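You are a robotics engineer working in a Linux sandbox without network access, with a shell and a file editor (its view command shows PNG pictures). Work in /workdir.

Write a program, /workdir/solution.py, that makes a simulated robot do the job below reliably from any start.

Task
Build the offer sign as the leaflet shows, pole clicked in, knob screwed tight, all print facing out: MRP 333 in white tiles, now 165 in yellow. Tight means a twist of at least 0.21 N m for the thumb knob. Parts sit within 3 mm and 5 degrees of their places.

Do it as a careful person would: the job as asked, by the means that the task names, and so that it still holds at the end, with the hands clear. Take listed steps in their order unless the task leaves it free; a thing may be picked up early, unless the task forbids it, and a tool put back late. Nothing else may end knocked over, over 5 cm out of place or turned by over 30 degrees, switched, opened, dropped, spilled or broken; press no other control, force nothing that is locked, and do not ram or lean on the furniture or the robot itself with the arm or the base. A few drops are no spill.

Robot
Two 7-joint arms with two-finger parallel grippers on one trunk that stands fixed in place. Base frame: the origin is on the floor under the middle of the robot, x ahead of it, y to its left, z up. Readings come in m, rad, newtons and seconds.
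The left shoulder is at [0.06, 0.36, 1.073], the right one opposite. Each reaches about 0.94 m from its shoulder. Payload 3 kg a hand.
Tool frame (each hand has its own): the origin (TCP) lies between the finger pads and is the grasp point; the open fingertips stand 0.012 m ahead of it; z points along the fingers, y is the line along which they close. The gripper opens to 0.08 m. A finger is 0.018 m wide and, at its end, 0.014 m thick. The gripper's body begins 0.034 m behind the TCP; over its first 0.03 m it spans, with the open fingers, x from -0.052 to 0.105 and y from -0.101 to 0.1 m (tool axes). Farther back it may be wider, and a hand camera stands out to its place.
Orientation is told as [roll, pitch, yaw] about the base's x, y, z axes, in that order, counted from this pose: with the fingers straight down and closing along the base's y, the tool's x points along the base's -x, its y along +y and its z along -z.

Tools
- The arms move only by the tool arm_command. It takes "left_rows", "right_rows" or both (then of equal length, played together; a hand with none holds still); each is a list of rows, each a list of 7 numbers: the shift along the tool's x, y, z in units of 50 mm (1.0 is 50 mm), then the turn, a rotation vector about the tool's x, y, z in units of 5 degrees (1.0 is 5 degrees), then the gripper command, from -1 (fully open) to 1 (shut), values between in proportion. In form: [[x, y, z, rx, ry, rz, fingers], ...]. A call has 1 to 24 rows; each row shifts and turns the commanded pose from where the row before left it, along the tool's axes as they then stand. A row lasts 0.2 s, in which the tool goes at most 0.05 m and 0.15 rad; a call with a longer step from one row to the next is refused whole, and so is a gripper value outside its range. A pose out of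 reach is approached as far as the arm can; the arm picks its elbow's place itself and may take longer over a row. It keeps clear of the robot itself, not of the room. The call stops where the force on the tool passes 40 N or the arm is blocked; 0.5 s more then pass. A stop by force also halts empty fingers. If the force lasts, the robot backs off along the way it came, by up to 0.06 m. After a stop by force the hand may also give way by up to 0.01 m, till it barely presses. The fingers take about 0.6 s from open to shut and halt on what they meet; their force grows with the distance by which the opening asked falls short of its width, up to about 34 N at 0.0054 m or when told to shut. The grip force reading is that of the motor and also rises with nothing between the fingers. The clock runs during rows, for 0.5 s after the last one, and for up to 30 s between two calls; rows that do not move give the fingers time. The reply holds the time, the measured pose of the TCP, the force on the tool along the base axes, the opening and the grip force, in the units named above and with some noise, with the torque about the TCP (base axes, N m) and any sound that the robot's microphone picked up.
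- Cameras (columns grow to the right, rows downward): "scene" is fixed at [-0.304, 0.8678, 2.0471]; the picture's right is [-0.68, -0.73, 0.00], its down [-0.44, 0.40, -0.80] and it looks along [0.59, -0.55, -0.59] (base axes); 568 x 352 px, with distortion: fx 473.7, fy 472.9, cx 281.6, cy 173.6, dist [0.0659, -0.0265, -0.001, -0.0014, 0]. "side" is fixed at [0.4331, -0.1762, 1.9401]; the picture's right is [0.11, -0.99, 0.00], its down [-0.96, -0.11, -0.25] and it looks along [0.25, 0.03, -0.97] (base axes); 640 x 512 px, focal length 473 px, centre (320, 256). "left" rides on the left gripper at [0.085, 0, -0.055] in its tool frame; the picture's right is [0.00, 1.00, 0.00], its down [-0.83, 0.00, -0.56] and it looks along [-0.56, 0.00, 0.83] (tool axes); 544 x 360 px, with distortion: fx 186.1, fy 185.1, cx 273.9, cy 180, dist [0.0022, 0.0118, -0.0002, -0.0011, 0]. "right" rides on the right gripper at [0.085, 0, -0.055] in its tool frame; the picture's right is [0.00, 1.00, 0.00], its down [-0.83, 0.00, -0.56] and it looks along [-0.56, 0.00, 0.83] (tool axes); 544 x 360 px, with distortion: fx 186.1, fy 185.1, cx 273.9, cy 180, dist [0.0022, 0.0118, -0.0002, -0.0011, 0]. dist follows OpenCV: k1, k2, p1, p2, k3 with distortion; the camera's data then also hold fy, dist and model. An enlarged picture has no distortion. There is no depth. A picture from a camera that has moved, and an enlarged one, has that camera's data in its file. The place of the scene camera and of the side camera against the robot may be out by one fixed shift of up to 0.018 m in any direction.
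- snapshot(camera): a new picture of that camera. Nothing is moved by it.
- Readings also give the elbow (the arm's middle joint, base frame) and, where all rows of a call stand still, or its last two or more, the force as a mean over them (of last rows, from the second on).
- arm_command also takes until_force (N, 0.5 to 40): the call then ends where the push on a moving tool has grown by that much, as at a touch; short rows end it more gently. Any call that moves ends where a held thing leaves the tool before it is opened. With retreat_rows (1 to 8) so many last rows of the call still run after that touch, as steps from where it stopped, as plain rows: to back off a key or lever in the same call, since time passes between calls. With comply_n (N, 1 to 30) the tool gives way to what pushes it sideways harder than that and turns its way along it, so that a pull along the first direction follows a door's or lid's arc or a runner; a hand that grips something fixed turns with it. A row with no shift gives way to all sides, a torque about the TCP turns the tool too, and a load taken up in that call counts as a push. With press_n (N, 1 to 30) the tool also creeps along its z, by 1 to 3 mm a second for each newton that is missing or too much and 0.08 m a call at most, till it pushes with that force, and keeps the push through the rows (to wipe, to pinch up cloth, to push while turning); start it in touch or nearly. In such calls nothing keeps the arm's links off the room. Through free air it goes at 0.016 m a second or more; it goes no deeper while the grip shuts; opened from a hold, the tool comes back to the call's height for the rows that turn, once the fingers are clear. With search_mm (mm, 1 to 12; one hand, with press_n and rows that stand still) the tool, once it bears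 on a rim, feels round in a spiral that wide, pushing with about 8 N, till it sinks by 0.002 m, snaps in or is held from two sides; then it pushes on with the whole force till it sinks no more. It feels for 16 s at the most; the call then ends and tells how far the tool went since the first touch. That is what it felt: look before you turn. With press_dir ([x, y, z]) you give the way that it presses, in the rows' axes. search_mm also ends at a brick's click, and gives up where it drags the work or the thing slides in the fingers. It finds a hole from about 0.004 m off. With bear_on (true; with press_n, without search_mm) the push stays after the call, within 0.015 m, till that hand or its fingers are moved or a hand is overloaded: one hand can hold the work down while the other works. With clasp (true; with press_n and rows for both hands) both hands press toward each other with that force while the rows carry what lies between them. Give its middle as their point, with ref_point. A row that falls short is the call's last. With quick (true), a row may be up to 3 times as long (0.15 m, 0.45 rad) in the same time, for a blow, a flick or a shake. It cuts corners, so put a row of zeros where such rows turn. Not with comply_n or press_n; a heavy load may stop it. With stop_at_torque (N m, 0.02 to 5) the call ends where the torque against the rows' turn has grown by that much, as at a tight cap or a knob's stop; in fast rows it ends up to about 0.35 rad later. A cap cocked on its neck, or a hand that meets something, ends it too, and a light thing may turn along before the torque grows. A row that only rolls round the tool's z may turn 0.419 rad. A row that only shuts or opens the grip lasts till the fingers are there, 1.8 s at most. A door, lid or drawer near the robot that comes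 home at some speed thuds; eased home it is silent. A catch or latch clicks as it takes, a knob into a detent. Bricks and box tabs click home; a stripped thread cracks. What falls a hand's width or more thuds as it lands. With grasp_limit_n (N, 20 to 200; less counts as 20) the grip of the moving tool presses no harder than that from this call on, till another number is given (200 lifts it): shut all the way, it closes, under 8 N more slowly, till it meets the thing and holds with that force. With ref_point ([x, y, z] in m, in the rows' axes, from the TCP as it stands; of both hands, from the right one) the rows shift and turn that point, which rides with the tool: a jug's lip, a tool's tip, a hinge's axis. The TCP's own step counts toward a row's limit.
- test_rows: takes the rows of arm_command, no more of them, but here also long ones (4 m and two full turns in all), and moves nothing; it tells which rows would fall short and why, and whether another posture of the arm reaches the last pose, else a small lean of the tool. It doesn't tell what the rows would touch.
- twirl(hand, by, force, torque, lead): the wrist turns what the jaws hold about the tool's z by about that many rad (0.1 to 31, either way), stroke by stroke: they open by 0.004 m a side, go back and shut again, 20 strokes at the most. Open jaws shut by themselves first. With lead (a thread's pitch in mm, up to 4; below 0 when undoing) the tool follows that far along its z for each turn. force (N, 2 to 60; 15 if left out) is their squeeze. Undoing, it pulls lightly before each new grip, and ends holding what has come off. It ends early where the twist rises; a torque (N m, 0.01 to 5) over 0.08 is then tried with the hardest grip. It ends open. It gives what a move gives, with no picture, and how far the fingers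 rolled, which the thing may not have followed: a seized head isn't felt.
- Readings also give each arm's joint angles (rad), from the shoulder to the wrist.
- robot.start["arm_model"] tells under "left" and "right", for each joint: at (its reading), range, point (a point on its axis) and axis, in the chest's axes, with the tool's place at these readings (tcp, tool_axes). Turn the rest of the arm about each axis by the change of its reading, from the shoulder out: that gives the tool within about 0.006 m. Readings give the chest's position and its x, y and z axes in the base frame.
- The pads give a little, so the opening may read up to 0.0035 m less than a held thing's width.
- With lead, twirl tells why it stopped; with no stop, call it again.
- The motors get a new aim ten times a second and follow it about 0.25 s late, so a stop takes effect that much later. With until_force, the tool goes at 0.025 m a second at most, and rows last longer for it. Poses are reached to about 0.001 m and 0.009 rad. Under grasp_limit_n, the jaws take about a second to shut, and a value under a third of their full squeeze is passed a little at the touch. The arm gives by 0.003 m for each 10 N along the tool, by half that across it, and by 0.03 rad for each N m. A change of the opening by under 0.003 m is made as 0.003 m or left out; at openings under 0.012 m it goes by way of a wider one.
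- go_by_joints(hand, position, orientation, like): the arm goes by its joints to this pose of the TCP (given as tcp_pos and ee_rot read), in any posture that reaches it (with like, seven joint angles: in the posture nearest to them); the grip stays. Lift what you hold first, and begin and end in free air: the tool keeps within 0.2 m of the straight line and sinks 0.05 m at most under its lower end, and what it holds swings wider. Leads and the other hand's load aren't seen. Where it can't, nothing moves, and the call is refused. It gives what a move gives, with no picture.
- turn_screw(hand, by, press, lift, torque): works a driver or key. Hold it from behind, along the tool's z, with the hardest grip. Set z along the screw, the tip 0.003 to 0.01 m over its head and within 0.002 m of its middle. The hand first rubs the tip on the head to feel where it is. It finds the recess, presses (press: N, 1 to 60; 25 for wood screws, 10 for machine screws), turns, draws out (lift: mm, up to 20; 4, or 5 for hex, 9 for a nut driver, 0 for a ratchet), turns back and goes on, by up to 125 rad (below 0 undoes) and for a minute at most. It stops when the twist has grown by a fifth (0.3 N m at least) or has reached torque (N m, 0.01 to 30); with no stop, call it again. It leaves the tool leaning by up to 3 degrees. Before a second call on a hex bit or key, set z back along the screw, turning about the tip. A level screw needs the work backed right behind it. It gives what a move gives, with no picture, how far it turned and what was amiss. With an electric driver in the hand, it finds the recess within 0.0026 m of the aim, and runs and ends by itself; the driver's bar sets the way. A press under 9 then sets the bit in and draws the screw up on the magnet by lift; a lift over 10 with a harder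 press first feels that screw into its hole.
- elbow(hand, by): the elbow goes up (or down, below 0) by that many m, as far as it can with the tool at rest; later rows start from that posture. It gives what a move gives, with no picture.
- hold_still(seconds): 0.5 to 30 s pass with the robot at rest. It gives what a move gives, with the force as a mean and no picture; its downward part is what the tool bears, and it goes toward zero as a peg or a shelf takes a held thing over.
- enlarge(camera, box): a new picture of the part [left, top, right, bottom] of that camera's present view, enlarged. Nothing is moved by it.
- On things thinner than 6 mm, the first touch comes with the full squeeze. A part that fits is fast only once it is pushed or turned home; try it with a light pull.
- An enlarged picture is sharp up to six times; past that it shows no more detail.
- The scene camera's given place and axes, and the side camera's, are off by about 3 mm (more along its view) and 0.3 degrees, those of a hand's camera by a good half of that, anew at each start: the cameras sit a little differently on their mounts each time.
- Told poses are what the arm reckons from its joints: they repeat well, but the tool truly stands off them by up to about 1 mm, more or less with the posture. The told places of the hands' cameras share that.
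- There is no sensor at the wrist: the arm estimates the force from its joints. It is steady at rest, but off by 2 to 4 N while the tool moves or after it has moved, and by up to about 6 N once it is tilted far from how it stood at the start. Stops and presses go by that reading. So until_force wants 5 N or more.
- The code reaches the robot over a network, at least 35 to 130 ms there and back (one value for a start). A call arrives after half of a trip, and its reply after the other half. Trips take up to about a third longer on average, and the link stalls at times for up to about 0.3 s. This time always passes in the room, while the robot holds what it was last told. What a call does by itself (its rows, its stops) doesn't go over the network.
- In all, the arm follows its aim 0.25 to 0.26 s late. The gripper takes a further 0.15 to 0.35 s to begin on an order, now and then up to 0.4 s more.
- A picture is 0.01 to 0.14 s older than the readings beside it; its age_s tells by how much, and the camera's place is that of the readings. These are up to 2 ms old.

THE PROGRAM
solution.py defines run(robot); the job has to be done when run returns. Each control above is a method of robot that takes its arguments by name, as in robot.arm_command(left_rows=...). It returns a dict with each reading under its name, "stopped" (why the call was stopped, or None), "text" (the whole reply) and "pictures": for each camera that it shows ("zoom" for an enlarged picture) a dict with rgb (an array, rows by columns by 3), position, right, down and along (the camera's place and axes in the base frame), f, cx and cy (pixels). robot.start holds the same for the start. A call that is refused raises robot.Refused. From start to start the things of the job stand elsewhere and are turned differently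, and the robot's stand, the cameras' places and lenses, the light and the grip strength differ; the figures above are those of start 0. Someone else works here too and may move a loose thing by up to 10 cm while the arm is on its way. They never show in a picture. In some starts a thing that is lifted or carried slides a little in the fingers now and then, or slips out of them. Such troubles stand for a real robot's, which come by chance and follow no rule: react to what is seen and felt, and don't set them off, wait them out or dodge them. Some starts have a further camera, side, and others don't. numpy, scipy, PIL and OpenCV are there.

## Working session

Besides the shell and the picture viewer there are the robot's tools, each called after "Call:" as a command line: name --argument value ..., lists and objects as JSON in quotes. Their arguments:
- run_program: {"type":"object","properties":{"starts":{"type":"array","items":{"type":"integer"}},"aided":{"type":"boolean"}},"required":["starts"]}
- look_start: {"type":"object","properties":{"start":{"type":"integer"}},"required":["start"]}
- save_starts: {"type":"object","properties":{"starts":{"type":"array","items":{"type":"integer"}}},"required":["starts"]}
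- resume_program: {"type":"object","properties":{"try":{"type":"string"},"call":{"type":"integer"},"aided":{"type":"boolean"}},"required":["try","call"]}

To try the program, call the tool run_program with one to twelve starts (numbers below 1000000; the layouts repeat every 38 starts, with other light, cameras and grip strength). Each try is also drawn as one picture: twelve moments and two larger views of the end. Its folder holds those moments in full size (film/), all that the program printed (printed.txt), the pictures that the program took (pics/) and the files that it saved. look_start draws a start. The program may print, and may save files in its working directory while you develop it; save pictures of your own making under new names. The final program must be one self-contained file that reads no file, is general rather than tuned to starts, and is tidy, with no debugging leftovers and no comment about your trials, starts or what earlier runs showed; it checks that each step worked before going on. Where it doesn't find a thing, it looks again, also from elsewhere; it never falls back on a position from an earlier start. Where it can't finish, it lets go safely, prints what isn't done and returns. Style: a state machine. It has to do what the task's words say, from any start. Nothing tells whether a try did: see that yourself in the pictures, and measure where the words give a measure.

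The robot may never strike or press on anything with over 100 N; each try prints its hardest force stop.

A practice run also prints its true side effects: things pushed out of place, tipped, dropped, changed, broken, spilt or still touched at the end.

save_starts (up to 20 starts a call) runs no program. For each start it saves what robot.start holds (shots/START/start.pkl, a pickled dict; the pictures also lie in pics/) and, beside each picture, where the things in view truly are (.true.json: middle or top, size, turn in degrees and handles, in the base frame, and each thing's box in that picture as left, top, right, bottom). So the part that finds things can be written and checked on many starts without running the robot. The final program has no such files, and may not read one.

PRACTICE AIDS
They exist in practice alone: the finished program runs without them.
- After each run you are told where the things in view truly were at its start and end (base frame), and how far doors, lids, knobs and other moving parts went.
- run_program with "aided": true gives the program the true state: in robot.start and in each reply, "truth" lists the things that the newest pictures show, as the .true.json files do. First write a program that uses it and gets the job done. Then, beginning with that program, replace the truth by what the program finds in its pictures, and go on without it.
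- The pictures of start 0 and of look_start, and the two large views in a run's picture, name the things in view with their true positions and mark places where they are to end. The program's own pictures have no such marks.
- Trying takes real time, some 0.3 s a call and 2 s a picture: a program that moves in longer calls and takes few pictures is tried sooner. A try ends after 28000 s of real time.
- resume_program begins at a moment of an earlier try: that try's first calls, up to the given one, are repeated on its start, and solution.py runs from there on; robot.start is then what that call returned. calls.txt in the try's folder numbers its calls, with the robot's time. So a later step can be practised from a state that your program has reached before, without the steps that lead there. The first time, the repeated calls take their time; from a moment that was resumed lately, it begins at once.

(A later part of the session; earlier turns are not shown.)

```bash
cd /workdir && cat src/40_vision.py src/45_digits.py
```

```text
# ---------------------------------------------------------------------------
# Vision: shapes are searched for in pictures and then fitted to their edges.
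# ---------------------------------------------------------------------------

class View:
    """An undistorted picture, its camera's pose, and the (shape, pose) pairs in the way."""

    BINS = 8

    def __init__(self, rgb, camera, focal, centre, blockers=(), white=(1.0, 1.0, 1.0)):
        self.rgb, self.camera, self.focal = rgb, camera, focal
        self.centre = np.array(centre, float) - 0.5
        self.eye, self.blockers, self.white = camera[:3, 3], list(blockers), np.array(white, np.float32)
        self._maps = {}

    def project(self, points):
        local = (points - self.eye) @ self.camera[:3, :3]
        depth = np.maximum(local[..., 2], 1e-3)
        return self.centre + self.focal * local[..., :2] / depth[..., None], depth

    def inside(self, pixels, border=3):
        height, width = self.rgb.shape[:2]
        return ((pixels > border) & (pixels < (width - 1 - border, height - 1 - border))).all(axis=-1)

    def sees(self, points, blockers=(), border=3):
        seen = self.inside(self.project(points)[0], border)
        for shape, pose in [*blockers, *self.blockers]:
            if seen.any():
                seen[seen] = ~shape.hides(pose, self.eye, points[seen])
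        return seen

    def edge_normals(self, points, tangents):
        """Unit normals of edges in the picture, and how little the edges are foreshortened."""
        pixels, depth = self.project(points)
        along = (self.project(points + 1e-4 * tangents)[0] - pixels) * (depth / self.focal / 1e-4)[:, None]
        return unit(along[:, ::-1] * (1, -1)), np.minimum(np.linalg.norm(along, axis=1), 1.0)

    @staticmethod
    def sample(image, pixels):
        flat = np.clip(pixels, -9, 9999).astype(np.float32).reshape(-1, pixels.shape[-2], 2)
        values = cv2.remap(image, flat, None, cv2.INTER_LINEAR, borderValue=0)
        return values.reshape(pixels.shape[:-1] + image.shape[2:])

    @cached_property
    def gradients(self):
        """Gradients of the colour planes along x and y, in units of the picture's grain."""
        smooth = cv2.GaussianBlur(np.sqrt(self.rgb.astype(np.float32) + 4), (0, 0), 0.9)
        pair = [cv2.Scharr(smooth, -1, 1, 0), cv2.Scharr(smooth, -1, 0, 1)]
        grain = max(float(np.percentile(np.linalg.norm(pair[0], axis=2), 40)), 0.3)
        return [part / grain for part in pair]

    def edge_map(self, tolerance):
        """For each edge direction: how well an edge within so many pixels shows."""
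        tolerance = max(1, int(round(tolerance)))
        if tolerance not in self._maps:
            grad_x, grad_y = self.gradients
            angles = np.arange(self.BINS) * math.pi / self.BINS
            across = [np.linalg.norm(grad_x * math.cos(a) + grad_y * math.sin(a), axis=2) for a in angles]
            disc = cv2.getStructuringElement(cv2.MORPH_ELLIPSE, (tolerance // 2 * 2 + 1,) * 2)
            layers = []
            for index, angle in enumerate(angles):
                layer = np.maximum(across[index] - across[index - self.BINS // 2], 0)
                layer = cv2.filter2D(layer, -1, streak(angle + math.pi / 2, 4))
                layer = cv2.dilate(layer ** 2 / (layer ** 2 + 4), disc)
                layers.append(cv2.GaussianBlur(layer, (0, 0), 0.4 * tolerance + 0.3))
            layers = np.array(layers)
            self._maps[tolerance] = layers - 0.8 * layers.mean(axis=0)
        return self._maps[tolerance]

    def colour_map(self, colour):
        if colour not in self._maps:
            self._maps[colour] = colour_likeness(cv2.GaussianBlur(self.rgb, (0, 0), 1.3) / self.white, colour)
        return self._maps[colour]

    def edge_offsets(self, pixels, normals, reach):
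        """Edges found across each model point: their offsets in pixels and their strengths."""
        steps = np.arange(-reach - 1, reach + 2)
        tangents = normals[:, ::-1] * (1, -1)
        spots = pixels[:, None] + steps[None, :, None] * normals[:, None]
        grad_x, grad_y = (sum(self.sample(part, spots + k * tangents[:, None]) for k in (-3, -1.5, 0, 1.5, 3)) / 5
                          for part in self.gradients)
        across = np.linalg.norm(grad_x * normals[:, :1, None] + grad_y * normals[:, 1:, None], axis=2)
        along = np.linalg.norm(grad_x * tangents[:, :1, None] + grad_y * tangents[:, 1:, None], axis=2)
        before, here, after = across[:, :-2], across[:, 1:-1], across[:, 2:]
        peaks = (here > before) & (here >= after) & (here > 1.5) & (here > 2 * along[:, 1:-1])
        offsets = steps[1:-1] + 0.5 * (after - before) / np.maximum(2 * here - before - after, 1e-6)
        return np.where(peaks, offsets, 0.0), np.where(peaks, (here - 1) / (here + 2.5), 0.0)


def streak(angle, half):
    """A filter that averages along a direction."""
    x, y = np.meshgrid(*[np.arange(-half, half + 1.0)] * 2)
    along, across = x * math.cos(angle) + y * math.sin(angle), y * math.cos(angle) - x * math.sin(angle)
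    kernel = np.exp(-across ** 2 / 0.6 - along ** 2 / half ** 2)
    return (kernel / kernel.sum()).astype(np.float32)


def ramp(values, low, high):
    return np.clip((values - low) / (high - low), 0, 1).astype(np.float32)


def colour_likeness(image, colour):
    """From 0 to 1: how much each pixel has one of the parts' colours."""
    red, green, blue = np.moveaxis(np.log(image.astype(np.float32) + 6), -1, 0)
    light = (red + green + blue) / 3
    plain = ramp(np.maximum(abs(red - green), abs(blue - green)), 0.30, 0.18)
    if colour == "yellow":
        return ramp(np.minimum(red, green) - blue, 0.35, 0.6) * ramp(red - green, 0.45, 0.3) * ramp(red, 4.0, 4.4)
    if colour == "red":
        return ramp(red - np.maximum(green, blue), 0.3, 0.55)
    if colour == "purple":
        return ramp(blue - green, 0.28, 0.45) * ramp(red - green, 0.02, 0.12)
    if colour == "green":
        return ramp(green - red, 0.14, 0.24) * ramp(blue - green, 0.13, 0.06) * ramp(blue - green, -0.25, -0.15)
    if colour == "light":
        return plain * ramp(light, 4.35, 4.6)
    if colour == "black":
        return ramp(light, 3.4, 3.1)
    return ramp(light, 4.3, 4.05) * ramp(blue - red, 0.22, 0.12) * ramp(green - red, 0.16, 0.1)


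Match = namedtuple("Match", "pose score")
CELL = 0.08
NO_SHIFT = np.zeros((1, 3))


def search(shape, guesses, views, span, step, others=(), keep=4):
    """Tries each guess at all level shifts up to span; gives the best distinct matches."""
    ticks = np.arange(-round(span / step), round(span / step) + 1) * step
    shifts = np.array([(x, y, 0.0) for x, y in product(ticks, ticks)])
    some = thinned(np.arange(len(shape.points)), 300)
    matches = []
    for guess in guesses:
        blockers = [(shape, guess), *others]
        sums, weight = np.zeros(len(shifts)), 0.0
        for view in views:
            pixel, depth = view.project(carry(guess, shape.middle))
            if view.inside(pixel, -0.5 * view.focal * shape.size / depth):
                points, tangents = (table[some] for table in shape.outline(guess, view.eye))
                chosen = thinned(np.flatnonzero(view.sees(points, blockers, -99)), 120)
                normals, weights = view.edge_normals(points[chosen], tangents[chosen])
                bins = np.round(np.arctan2(normals[:, 1], normals[:, 0]) / math.pi * View.BINS).astype(int) % View.BINS
                column, row, inside = _lookup(view, points[chosen], shifts)
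                sums += (view.edge_map(min(step * view.focal / depth, 12))[bins, row, column] * inside) @ weights
                weight += inside @ weights
        scores = sums / np.maximum(weight, 25) * (0.2 + 0.8 * colour_share(shape, guess, views, others, shifts))
        scores *= exposure(shape, guess, views, others, shifts)
        matches.append(Match(nudged(guess, shifts[np.argmax(scores)]), float(scores.max())))
    distinct = []
    for match in sorted(matches, key=lambda m: -m.score):
        if len(distinct) < keep and all(
                distance(match.pose, m.pose) > 3 * step or angle_between(match.pose, m.pose) > 25 * DEG for m in distinct):
            distinct.append(match)
    return distinct


def colour_share(shape, pose, views, others=(), shifts=NO_SHIFT):
    """For each shift of the pose: the share of the shape's skin that shows in its colours."""
    sums, counts = np.ones((2, len(shifts)))
    for view, (colour, skin) in product(views, shape.skin.items()):
        skin = carry(pose, skin[thinned(np.arange(len(skin)), 80)])
        column, row, inside = _lookup(view, skin[view.sees(skin, [(shape, pose), *others], -99)], shifts)
        sums += (view.colour_map(colour)[row, column] * inside).sum(axis=1)
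        counts += inside.sum(axis=1)
    return sums / counts


def exposure(shape, pose, views, others, shifts=NO_SHIFT):
    """For each shift of the pose: 1, or less where the shape would be hidden for the most part."""
    points = carry(pose, shape.points[thinned(np.arange(len(shape.points)), 9)]) + shifts[:, None]
    seen = np.any([view.sees(points.reshape(-1, 3), others) for view in views], axis=0)
    return np.minimum(seen.reshape(len(shifts), -1).mean(axis=1) / 0.6, 1.0)


def rests_freely(shape, pose, others):
    """Whether a shape at this pose is neither sunk into a larger thing nor afloat."""
    gap = clearance([(shape, pose)], [body for body in others if body[0].size > shape.size], 3 * MM)
    return gap > -2.5 * MM and (gap < 3 * MM or carry(pose, shape.corners)[:, 2].min() < TABLE_TOP + MM)


def find(shape, rests, spots, views, others=(), levels=(TABLE_TOP,)):
    """Looks for a shape round the spots, in each of its ways to rest and on each level."""
    step = min(shape.size / 6, 12 * MM)
    cube = np.array(list(product(*[np.linspace(-CELL / 2, CELL / 2, 9)] * 2, (-shape.size / 4, 0, shape.size / 4))))
    guesses = []
    for spot in spots:
        place = shift(*spot, np.mean(levels))
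        cloud = carry(place @ rests[0], shape.middle) + cube
        if not shape.skin or any(
                view.sample(view.colour_map(colour), view.project(cloud)[0])[view.sees(cloud, others)].sum() > 1
                for view, colour in product(views, shape.skin)):
            guesses += [place @ rest for rest in rests]
    best = Match(None, 0.0)
    for rough in search(shape, guesses, views, CELL / 2, step, others, keep=4):
        for level in levels:
            turns = [nudged(rough.pose, (0, 0, level - np.mean(levels)), (0, 0, angle * DEG)) for angle in range(-9, 10, 3)]
            pose = search(shape, turns, views, 2 * step, step / 4, others, keep=1)[0].pose
            if rests_freely(shape, pose, others):
                pose, score = fit(shape, pose, views, freedoms(move=(4, 4, 0), rotation=(0, 0, 2)), others, tries=4)
                best = max(best, Match(pose, score * exposure(shape, pose, views, others)[0]), key=lambda m: m.score)
    return best


def thinned(indices, most):
    return indices if len(indices) <= most else indices[np.linspace(0, len(indices) - 1, most).astype(int)]


def _lookup(view, points, shifts):
    pixels = np.rint(view.project(points[None] + shifts[:, None])[0])
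    inside = view.inside(pixels, 0)
    pixels = np.where(inside[..., None], pixels, 0).astype(int)
    return pixels[..., 0], pixels[..., 1], inside


class EdgeSet:
    """The edges that pictures show near a shape at a pose, and how a small move would meet them."""

    def __init__(self, shape, pose, views, reach, others=(), pivot=None):
        self.pivot = carry(pose, shape.middle) if pivot is None else pivot
        rows = [self._gather(shape, pose, view, reach, others) for view in views]
        rows = [row for row in rows if row]
        self.count = sum(len(row[0]) for row in rows)
        if rows:
            self.rates, self.offsets, self.strengths, self.weights, self.pixel = (
                np.concatenate(column) for column in zip(*rows))

    def _gather(self, shape, pose, view, reach, others):
        points, tangents = shape.outline(pose, view.eye)
        seen = view.sees(points, [(shape, pose), *others])
        if not seen.any():
            return None
        points, tangents = points[seen], tangents[seen]
        pixels, depth = view.project(points)
        normals, weights = view.edge_normals(points, tangents)
        pixel = depth / view.focal
        rates = np.stack([np.sum((view.project(points + 1e-5 * axis)[0] - pixels) * normals, axis=1)
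                          for axis in np.eye(3)], axis=1) * pixel[:, None] / 1e-5
        offsets, strengths = view.edge_offsets(pixels, normals, int(np.clip(reach / np.median(pixel), 3, 45)))
        strongest = np.argsort(-strengths, axis=1)[:, :7]
        offsets, strengths = (np.take_along_axis(table, strongest, axis=1) for table in (offsets, strengths))
        rates = np.hstack([rates, np.cross(points - self.pivot, rates)])
        return rates, offsets * pixel[:, None], strengths, weights, pixel

    def likeness(self, moves, blur):
        """For each move and model point, how near and strong its edges are."""
        misses = self.offsets[None] - (moves @ self.rates.T)[:, :, None]
        spread = blur ** 2 + (0.6 * self.pixel[:, None]) ** 2
        return self.strengths * np.exp(-misses ** 2 / (2 * spread)), misses

    def score(self, moves, blur):
        return self.likeness(moves, blur)[0].max(axis=2) @ self.weights / self.weights.sum()

    def settle(self, move, freedom, blurs, drift):
        """Least squares on the nearest edges.  A move is freedom @ (numbers of about 1)."""
        for blur in blurs:
            likeness, misses = (table[0] for table in self.likeness((freedom @ move)[None], blur))
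            best = likeness.argmax(axis=1)[:, None]
            miss = np.take_along_axis(misses, best, axis=1)[:, 0]
            weight = np.take_along_axis(likeness, best, axis=1)[:, 0] * self.weights
            weight = weight / (4 * (max(blur / 2, 0.25 * MM) ** 2 + (0.6 * self.pixel) ** 2))
            rates = self.rates @ freedom
            normal = rates.T @ (rates * weight[:, None]) + np.eye(len(move))
            move = move + np.linalg.solve(normal, rates.T @ (weight * miss) - move - drift)
        return move


def freedoms(axes=np.eye(4), move=(0, 0, 0), rotation=(0, 0, 0)):
    """The moves that a fit may make: so many mm along, and degrees about, the given axes."""
    table = np.zeros((6, 6))
    table[:3, :3] = axes[:3, :3] * np.array(move) * MM
    table[3:, 3:] = axes[:3, :3] * np.array(rotation) * DEG
    return table[:, np.abs(table).sum(axis=0) > 0]


def fit(shape, pose, views, freedom, others=(), pivot=None, tries=10):
    """Fits a pose to the pictures' edges.  The score tells how well the edges and colours show."""
    pivot = shape.middle if pivot is None else invert(pose)[:3] @ np.append(pivot, 1)
    reach = np.abs(freedom[:3]).sum(axis=1).max() + shape.size * np.abs(freedom[3:]).sum(axis=1).max()
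    drift = np.zeros(freedom.shape[1])
    for stage, reach in enumerate((float(np.clip(reach, 2 * MM, 12 * MM)), 2 * MM, 1.2 * MM)):
        edges = EdgeSet(shape, pose, views, reach, others, carry(pose, pivot))
        if edges.count < 8:
            return Match(pose, 0.0)
        if stage == 0:
            starts = np.random.default_rng(0).uniform(-1, 1, (300, len(drift)))
            starts[0] = 0
            ranking = np.concatenate([edges.score(chunk @ freedom.T, reach / 6) for chunk in np.split(starts, 6)])
            blurs = np.geomspace(max(reach / 5, 0.6 * MM), 0.3 * MM, 7)
            moves = np.array([edges.settle(starts[index], freedom, blurs, drift)
                              for index in (0, *np.argsort(-ranking)[:tries])])
            move = moves[np.argmax(edges.score(moves @ freedom.T, 0.35 * MM) - 0.004 * (moves ** 2).sum(axis=1))]
        else:
            move = edges.settle(0 * drift, freedom, np.array([0.7, 0.5, 0.4, 0.3]) * MM, drift)
        drift += move
        step = freedom @ move
        pose = shift(*(edges.pivot + step[:3])) @ turn(step[3:]) @ shift(*-edges.pivot) @ pose
    colour = colour_share(shape, pose, views, others)[0]
    return Match(pose, float(edges.score(step[None], 0.45 * MM)[0] * (0.5 + 0.5 * colour)))


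# ---------------------------------------------------------------------------
# The digits on the tiles.
# ---------------------------------------------------------------------------

DIGITS = "1235678"
GLYPHS = np.array([list(word) for word in """
    ########## ...####... ..######.. #########. ...#####.. ########## ..######..
    ########## .########. .########. #########. .########. ########## .########.
    ########## .########. ########## #########. .########. ########## .###..###.
    ...####### ####..#### .##...#### ###....... ###....##. ......#### ####..####
    ...####### ......#### ......#### ###....... ###....... .....####. .###..###.
    ...####### ......###. .....####. ########.. ###.####.. .....####. .########.
    ...####### .....####. ....####.. #########. #########. ....####.. .########.
    ...####### .....###.. ....#####. ####..#### ########## ....####.. .########.
    ...####### ....###... ......#### ......#### ####...### ...####... ####..####
    ...####### ...####... ......#### ......#### ####...### ...####... ###....###
    ...####### .#####.... ####..#### ####..#### ####..#### ..####.... ####..####
    ...####### #########. ########## #########. .######### ..####.... ##########
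    ...####### ########## .########. .########. .########. .#####.... .########.
    ...####### ########## ..######.. ..#####... ...####... .####..... ..#####...
""".split()]).reshape(14, len(DIGITS), 10).transpose(1, 0, 2) == "#"


def read_digit(shape, pose, view):
    """The digit on the front of a tile, or None."""
    right, _, top = shape.corners.max(axis=0) / MM
    x, z = np.meshgrid(np.arange(2.5 - right, right - 2.5, 0.4), np.arange(top - 1.5, SLOT_DEPTH + 1.5, -0.4))
    pixels = view.project(carry(pose, np.stack([x, np.full_like(x, -2), z], axis=-1) * MM))[0]
    if not view.inside(pixels, 0).all():
        return None
    face = cv2.GaussianBlur(view.sample(view.rgb[..., 1].astype(np.float32), pixels), (0, 0), 1.0)
    dark, bright = np.percentile(face, (5, 80))
    count, labels, boxes, _ = cv2.connectedComponentsWithStats((face < (dark + bright) / 2).astype(np.uint8))
    if count < 2 or dark > 0.7 * bright:
        return None
    largest = 1 + np.argmax(boxes[1:, cv2.CC_STAT_AREA])
    left, upper, width, height = boxes[largest, :4]
    ink = (labels == largest)[upper:upper + height, left:left + width].astype(np.float32)
    ink = cv2.resize(ink, (10, 14), interpolation=cv2.INTER_AREA)
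    misfits = np.abs(GLYPHS - ink).mean(axis=(1, 2))
    return DIGITS[np.argmin(misfits)] if misfits.min() < 0.2 and height > 0.6 * len(face) else None
```

```bash
cd /workdir && cat src/50_arm.py src/60_world.py
```

```text
# ---------------------------------------------------------------------------
# The arms: reach, motion, grip and the hands' cameras.
# ---------------------------------------------------------------------------

class Setback(Exception):
    """A step did not go as it should."""


DOWN = np.diag([-1.0, 1.0, -1.0, 1.0])
FULL_OPENING = 0.08
STIFFNESS = 2000.0
SIGHT = 20 * DEG
WRIST_LENGTH, WRIST_OFFSET, UPPER_ARM, FOREARM = 0.207, 0.088, 0.3266, 0.3928
TWIST_MIDDLE, TWIST_RANGE = 45 * DEG, 155 * DEG


def camera_pose(picture):
    pose = shift(*picture["position"])
    pose[:3, :3] = Rotation.from_matrix(np.c_[picture["right"], picture["down"], picture["along"]]).as_matrix()
    return pose


def swing_of(pose):
    """Rotation vector that swings the fingers from straight down to where they point."""
    return unit(np.cross(-EZ, pose[:3, 2])) * math.acos(min(1.0, max(-1.0, -pose[2, 2])))


class Arm:
    def __init__(self, robot, side):
        start = robot.start
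        self.robot, self.side = robot, side
        self.handedness = 1 if side == "left" else -1
        self.shoulder = np.array(start["chest position"]) + np.array(start["arm_model"][side]["point"][0])
        self.heard = []
        self.read(start)
        self.aim, self.opening = self.pose, FULL_OPENING
        picture = start["pictures"][side]
        self.told_mount = self.mount = invert(self.pose) @ camera_pose(picture)
        self.focal, self.centre = picture["f"], np.array([picture["cx"], picture["cy"]])
        self.picture_size = np.array(picture["rgb"].shape[1::-1])
        self.white = (1.0, 1.0, 1.0)
        self.rest = shift(0.38, self.handedness * 0.5, 1.16) @ DOWN

    def read(self, reply):
        side = self.side
        self.pose = shift(*reply[side + "_tcp_pos"]) @ DOWN
        self.pose[:3, :3] = Rotation.from_euler("xyz", reply[side + "_ee_rot"]).as_matrix() @ DOWN[:3, :3]
        self.gap, self.force = reply[side + "_finger_gap"], np.array(reply[side + "_wrist_force"])
        self.heard += [line for line in reply.get("text", "").splitlines() if line.startswith("heard")]
        return reply

    def call(self, control, **arguments):
        try:
            return getattr(self.robot, control)(**arguments)
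        except self.robot.Refused as refusal:
            raise Setback(f"{control} was refused: {refusal}") from None

    # Reach

    def wrist(self, pose):
        """The wrist's two joints: the one on the tool's axis, and the one that the forearm holds."""
        roll = carry(pose, (0, 0, -WRIST_LENGTH))
        out = roll - self.shoulder
        return roll, roll - WRIST_OFFSET * unit(out - pose[:3, 2] * (out @ pose[:3, 2]))

    def spare_reach(self, pose):
        return UPPER_ARM + FOREARM - float(np.linalg.norm(self.wrist(pose)[1] - self.shoulder))

    def bearing(self, pose):
        out = carry(pose, (0, 0, -WRIST_LENGTH)) - self.shoulder
        return math.atan2(out[1], out[0])

    def twist(self, pose):
        """How far the last joint stands from the middle of its range."""
        upright = turn(-swing_of(pose)) @ pose @ DOWN
        yaw = math.atan2(upright[1, 0], upright[0, 0])
        return wrapped(yaw - self.bearing(pose) + self.handedness * TWIST_MIDDLE)

    def reaches(self, pose, spare=0.012):
        return self.spare_reach(pose) > spare and abs(self.twist(pose)) < TWIST_RANGE

    def within_reach(self, pose, spare=0.02):
        """The pose, drawn level toward the shoulder as far as need be."""
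        inward = unit((self.shoulder - pose[:3, 3]) * (1, 1, 0))
        for _ in range(6):
            pose = nudged(pose, inward * max(spare - self.spare_reach(pose), 0))
        return pose

    def forearm(self, pose):
        """Points on the middle line of the wrist and the forearm."""
        roll, bend = self.wrist(pose)
        span = min(float(np.linalg.norm(bend - self.shoulder)), UPPER_ARM + FOREARM - 1e-4)
        out = unit(bend - self.shoulder)
        along = (UPPER_ARM ** 2 - FOREARM ** 2 + span ** 2) / (2 * span)
        elbow = self.shoulder + out * along + unit(EZ - out * out[2]) * math.sqrt(max(UPPER_ARM ** 2 - along ** 2, 0))
        return np.array([roll, *(bend + (elbow - bend) * share for share in (0, 0.2, 0.4, 0.6))])

    # Motion

    def turning(self, start, end):
        """A bound on the angle that the tool turns through on its way."""
        yaws = [self.twist(pose) + self.bearing(pose) for pose in (start, end)]
        swing = float(np.linalg.norm(swing_of(end) - swing_of(start)))
        return swing + abs(yaws[1] - yaws[0]) + 0.3 * abs(self.bearing(end) - self.bearing(start))

    def path(self, start, end, shares):
        """Poses on the straight way; the tool turns the way round that its last joint allows."""
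        swings, twists = (swing_of(start), swing_of(end)), (self.twist(start), self.twist(end))
        poses = []
        for share in shares:
            pose = shift(*start[:3, 3] + (end[:3, 3] - start[:3, 3]) * share)
            pose = pose @ turn(swings[0] + (swings[1] - swings[0]) * share)
            twist = twists[0] + (twists[1] - twists[0]) * share
            poses.append(pose @ turn(EZ, twist - self.twist(pose @ DOWN)) @ DOWN)
        return poses

    def follow(self, poses, **options):
        """Runs through the poses, one in each row, and gives the last reply."""
        grip = 1 - 2 * self.opening / FULL_OPENING
        for first in range(0, len(poses), 24):
            batch = poses[first:first + 24]
            steps = [invert(start) @ end for start, end in zip([self.aim, *batch], batch)]
            rows = [[*step[:3, 3] / 0.05, *rotation_between(np.eye(4), step) / (5 * DEG), grip] for step in steps]
            reply = self.read(self.call("arm_command", **{self.side + "_rows": np.array(rows).tolist()}, **options))
            self.aim = batch[-1]
            if reply["stopped"] or distance(self.aim, self.pose) > 2 * MM or angle_between(self.aim, self.pose) > DEG:
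                self.aim = self.pose
            if reply["stopped"]:
                break
        return reply

    def move(self, *goals, stride=0.04, **options):
        """Goes by straight lines from goal to goal, easing in and out."""
        poses = []
        for start, end in zip((self.aim, *goals), goals):
            rows = max(distance(start, end) / stride, self.turning(start, end) / 0.125)
            speeds = np.ones(math.ceil(rows + 1e-9))
            if rows > 1.5 and stride > 0.01:
                speeds = np.r_[0.5, np.ones(math.ceil(rows - 1)), 0.5]
            poses += self.path(start, end, np.cumsum(speeds) / speeds.sum())
        return self.follow(poses, **options)

    def go(self, *goals, **options):
        """A move through free air; it has to arrive."""
        for way in (goals, goals[-1:]):
            reply = self.move(*way, **options)
            if reply["stopped"]:
                raise Setback(f"the {self.side} arm was stopped: {reply['stopped']}")
            if distance(self.pose, goals[-1]) < 4 * MM and angle_between(self.pose, goals[-1]) < 2.5 * DEG:
                return
        raise Setback(f"the {self.side} arm fell short")

    def creep(self, move, force=None, stride=0.004, **options):
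        """Shifts the tool slowly.  With a force it stops at a touch; gives whether it did."""
        rows = math.ceil(np.linalg.norm(move) / stride + 1e-9)
        poses = [nudged(self.aim, np.array(move) * (row + 1) / rows) for row in range(rows)]
        return bool(self.follow(poses, **({"until_force": force} if force else {}), **options)["stopped"])

    def settle(self, goal, point=(0, 0, 0), within=0.35 * MM):
        """Trims the pose until the point, given in tool axes, is where the goal puts it."""
        for _ in range(5):
            rotation = rotation_between(self.pose, goal)
            askew = np.linalg.norm(rotation) > 0.6 * DEG
            if not askew and np.linalg.norm(carry(goal, point) - carry(self.pose, point)) < within:
                break
            rotation = rotation * askew
            miss = carry(goal, point) - carry(nudged(self.pose, rotation=rotation), point)
            self.go(nudged(self.aim, miss, rotation), stride=0.008)

    def press(self, force, **options):
        """Presses straight down with so many newtons and keeps the push."""
        self.follow([self.aim] * 10, press_n=force, press_dir=(self.pose[:3, :3].T @ -EZ).tolist(), **options)

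    def ease(self):
        """Takes back the push that the tool bears down with."""
        for _ in range(3):
            if self.force[2] < 5:
                break
            self.follow([raised(self.aim, self.force[2] / STIFFNESS)])
        self.aim = self.pose

    def set_opening(self, opening):
        if opening != self.opening:
            self.opening = opening
            self.follow([self.aim])

    def twirl(self, angle, squeeze, torque):
        """Screws in what is between the fingers and ends open.  Gives whether the torque was reached."""
        reply = self.read(self.call("twirl", hand=self.side, by=angle, force=squeeze, torque=torque, lead=THREAD_PITCH))
        self.aim, self.opening = self.pose, self.gap
        return "rose to the torque" in (reply["stopped"] or "")

    # Camera

    def camera(self, pose=None):
        return (self.pose if pose is None else pose) @ self.mount

    def picture(self, left, top, right, bottom):
        """An enlarged View of a part of the camera's picture."""
        box = [int(round(value)) for value in (left, top, right, bottom)]
        picture = self.call("enlarge", camera=self.side, box=box)["pictures"]["zoom"]
        self.pose = camera_pose(picture) @ invert(self.told_mount)
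        blockers = [(finger_shape(round(self.gap / MM)), self.pose)]
        return View(picture["rgb"], self.camera(), picture["f"], (picture["cx"], picture["cy"]), blockers, self.white)

    def viewpoint(self, target, span, slant, yaw):
        """The pose from which the camera, slanted from the upright, has the target so far ahead."""
        pose = turn(EZ, yaw) @ turn(EY, SIGHT - slant) @ DOWN
        return nudged(pose, target - carry(pose, self.mount[:3, 3] + span * np.array([-math.sin(SIGHT), 0, math.cos(SIGHT)])))

    def faces(self, points):
        """Whether most of the points lie within the camera's picture."""
        local = carry(invert(self.camera()), points)
        return np.mean((self.focal * abs(local[:, :2]) < local[:, 2:] * self.picture_size / 2).all(axis=1)) > 0.7

    def look_at(self, points, margin=6 * MM, most=6.0):
        """The closest View that shows the points."""
        local = carry(invert(self.camera()), points)
        depth = np.maximum(local[:, 2:], 0.02)
        pixels, margin = self.centre + self.focal * local[:, :2] / depth, self.focal * margin / depth
        low = np.clip((pixels - margin).min(axis=0), 0, self.picture_size)
        high = np.clip((pixels + margin).max(axis=0), 0, self.picture_size)
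        half = self.picture_size / 2 * max(((high - low) / self.picture_size).max(), 1 / most)
        middle = np.clip((low + high) / 2, half, self.picture_size - half)
        return self.picture(*(middle - half), *(middle + half))

    def calibrate(self):
        """Finds how the camera truly sits on the hand, and its white, from the look of the fingers."""
        marks = finger_marks(self.gap)
        views = [self.look_at(carry(self.pose, half), 9 * MM) for half in np.split(marks.points, 2)]
        for view in views:
            view.blockers = []
        camera = views[0].camera
        match = fit(marks, self.pose, views, freedoms(camera, (3, 3, 5), (0.3, 0.3, 0.3)), pivot=camera[:3, 3], tries=20)
        if match.score < 0.6:
            return False
        self.mount = invert(match.pose) @ camera
        backs = [[(8.8 * MM, side * (self.gap / 2 + 12 * MM), z * MM) for z in range(-3, 7)] for side in (-1, 1)]
        white = np.median([view.sample(view.rgb, view.project(carry(match.pose, back))[0])
                           for view, back in zip(views, backs)], axis=(0, 1))
        self.white = np.maximum(white, 40) / 190
        return True


# ---------------------------------------------------------------------------
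# The world as it is believed to be, and free ways through it.
# ---------------------------------------------------------------------------

SAFE_GAP, FOREARM_RADIUS = 14 * MM, 0.06


class Thing:
    """Something that stands on its own, sits in a seat of another thing, or is held by an arm."""

    def __init__(self, name, shape):
        self.name, self.shape = name, shape
        self.base = self.seat = self.offset = self.digit = None
        self.sure = self.fast = self.handled = False
        self.misses = 0

    @property
    def root(self):
        return self.base.root if isinstance(self.base, Thing) else self

    @property
    def known(self):
        return self.root.offset is not None

    @property
    def pose(self):
        return self.offset if self.base is None else self.base.pose @ self.offset

    @pose.setter
    def pose(self, pose):
        self.offset = pose if self.base is None else invert(self.base.pose) @ pose

    @property
    def body(self):
        return self.shape, self.pose

    @property
    def corners(self):
        return carry(self.pose, self.shape.corners)

    @property
    def middle(self):
        return carry(self.pose, self.shape.middle)

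    @property
    def lift(self):
        """How far it has to be drawn straight up to come free."""
        return (self.seat.entry if self.seat else 8 * MM) + 5 * MM

    def attach(self, base, offset, seat=None):
        self.base, self.offset, self.seat = base, offset, seat
        self.sure, self.fast = True, False

    def lose(self):
        """Keeps the pose only as a hint of where to look."""
        self.attach(None, self.pose)
        self.sure = False


class Seat:
    """A place on a base for a part of one shape, whose tip enters it so many mm above its end."""

    def __init__(self, base, shape, offset, entry, turns=(0,), tip=(0, 0, 0)):
        self.base, self.shape, self.entry, self.tip = base, shape, entry * MM, np.array(tip) * MM
        self.offsets = [offset @ turn(EZ, angle * DEG) for angle in turns]

    def goal(self, offset):
        """Where the part is to end; a tilt of the base counts only for the place of the mouth."""
        mouth = carry(self.base.pose, carry(offset, self.tip) + self.entry * EZ)
        return righted(self.base.pose, mouth) @ offset

    def misfit(self, pose):
        """How far a part at the pose stands beside its seat, above it, and tilted or turned in it."""
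        offset = min(self.offsets, key=lambda each: angle_between(self.base.pose @ each, pose))
        error = invert(self.base.pose @ offset) @ pose
        move = carry(error, self.shape.middle) - self.shape.middle
        angle = tilt_of(error) if self.shape is KNOB else angle_between(np.eye(4), error)
        return math.hypot(*move[:2]), move[2], angle


class World:
    def __init__(self):
        self.station, self.rack = Thing("station", STATION), Thing("tile rack", RACK)
        self.holder, self.foot = Thing("parts holder", HOLDER), Thing("foot", FOOT)
        self.pole, self.frame, self.knob = Thing("pole", POLE), Thing("frame", FRAME), Thing("knob", KNOB)
        self.plate, self.disc = Thing("name plate", PLATE), Thing("disc", DISC)
        self.tiles = [Thing("white tile", WHITE_TILE) for _ in RACK_WHITE]
        self.tiles += [Thing("yellow tile", YELLOW_TILE) for _ in RACK_YELLOW]
        self.things = [self.station, self.rack, self.holder, self.foot, self.pole, self.frame, self.knob,
                       self.plate, self.disc, *self.tiles]
        self.stores = []
        for tile, place in zip(self.tiles, RACK_WHITE + RACK_YELLOW):
            self.store(tile, Seat(self.rack, tile.shape, at(place), SLOT_DEPTH, (0, 180)))
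        self.store(self.plate, Seat(self.holder, PLATE, at(HOLDER_PLATE), SLOT_DEPTH, (0, 180)))
        self.store(self.disc, Seat(self.holder, DISC, at(HOLDER_DISC), SLOT_DEPTH, (0, 180)))
        self.store(self.pole, Seat(self.holder, POLE, at(HOLDER_POLE), 30.0, QUARTERS))

    def store(self, part, seat):
        self.stores.append(seat)
        part.attach(seat.base, seat.offsets[0], seat)

    def bare_place(self, shape, pose):
        """A place on the table, as a seat."""
        return Seat(self.station, shape, invert(self.station.pose) @ pose, 0.0, TWELFTHS if shape is KNOB else (0,))

    def set_in(self, part, seat, offset):
        if seat.base is self.station:
            part.attach(None, seat.goal(offset))
        else:
            part.attach(seat.base, offset, seat)

    @contextmanager
    def supposing(self):
        """Undoes, on leaving, all that was changed in the world."""
        saved = [dict(vars(thing)) for thing in self.things]
        yield
        for thing, state in zip(self.things, saved):
            vars(thing).update(state)

    def occupant(self, seat):
        return next((thing for thing in self.things if thing.seat is seat), None)

    def load_of(self, arm):
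        return next((thing for thing in self.things if thing.base is arm), None)

    def family(self, root):
        return [thing for thing in self.things if thing.root is root]

    def whole(self, root):
        """The shape of a thing together with all that sits in it."""
        shape = Shape()
        for thing in self.family(root):
            pose, link = np.eye(4), thing
            while link is not root:
                pose, link = link.offset @ pose, link.base
            shape.add(thing.shape, pose)
        return shape

    def bodies(self, *but):
        return [thing.body for thing in self.things if thing.known and thing not in but]

    def table_spots(self, rights, backs):
        """Points of the table top, given in m to the right of and behind the middle of the station."""
        return carry(self.station.pose, [(right, back, 0.0) for right, back in product(rights, backs)])

    def arm_bodies(self, arm, pose, opening, *but):
        load = self.load_of(arm)
        bodies = [(finger_shape(round(opening / MM)), pose), (HAND, pose)]
        return bodies + ([(load.shape, pose @ load.offset)] if load and load not in but else [])

    def lowest(self, arm, pose):
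        return min(carry(place, shape.corners)[:, 2].min() for shape, place in self.arm_bodies(arm, pose, arm.gap))

    def room(self, arm, pose, opening, *but):
        """The least clearance of the arm and its load at a pose, up to the safe gap."""
        obstacles = self.bodies(self.load_of(arm), *but)
        forearm = arm.forearm(pose)
        least = min([shape.nearest(place, forearm, SAFE_GAP + FOREARM_RADIUS) - FOREARM_RADIUS
                     for shape, place in obstacles], default=SAFE_GAP)
        return clearance(self.arm_bodies(arm, pose, opening, *but), obstacles, least)

    def route(self, arm, goal):
        """The poses by which the arm gets to the goal without touching anything."""
        start, opening = arm.aim, max(arm.opening, arm.gap)
        ends = [(pose, self.room(arm, pose, opening) - 2 * MM) for pose in (start, goal)]
        least_spare = min(0.006, arm.spare_reach(start), arm.spare_reach(goal)) - MM

        def free(pose):
            need = min(SAFE_GAP - 2 * MM, *(room + 0.2 * distance(pose, end) for end, room in ends))
            return self.room(arm, pose, opening) >= need

        for vias in detours(arm, start, goal):
            poses = []
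            for first, second in zip([start, *vias], [*vias, goal]):
                count = math.ceil((distance(first, second) + 0.13 * arm.turning(first, second)) / 0.016 + 1e-9)
                poses += arm.path(first, second, (np.arange(count) + 1) / count)
            if all(arm.spare_reach(pose) > least_spare for pose in poses) and all(
                    free(pose) for first in (2, 0, 1, 3) for pose in poses[first::4]):
                return [*vias, goal]
        raise Setback(f"the {arm.side} arm has no free way")


def detours(arm, start, goal):
    """Ways from start to goal, the plainest first."""
    yield []
    top = max(start[2, 3], goal[2, 3])
    for back, rise in product((0.0, 0.07, 0.15), (0.0, 0.04, 0.08, 0.13, 0.19)):
        ends = [arm.within_reach(nudged(pose, (-back, 0, top + rise - pose[2, 3]))) for pose in (start, goal)]
        yield [via for via, end in zip(ends, (start, goal)) if distance(via, end) > 4 * MM]
        if rise and distance(*ends) + 0.13 * arm.turning(*ends) > 0.15:
            halfway = arm.path(*ends, [0.5])[0]
            yield [ends[0], arm.within_reach(nudged(halfway, (-0.12, 0, 0.03))), ends[1]]
    chance = np.random.default_rng(0)
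    for _ in range(60):
        yield [arm.within_reach(nudged(pose, chance.uniform((-0.16, -0.1, 0), (0.02, 0.1, 0.2))))
               for pose in (start, goal)]
```

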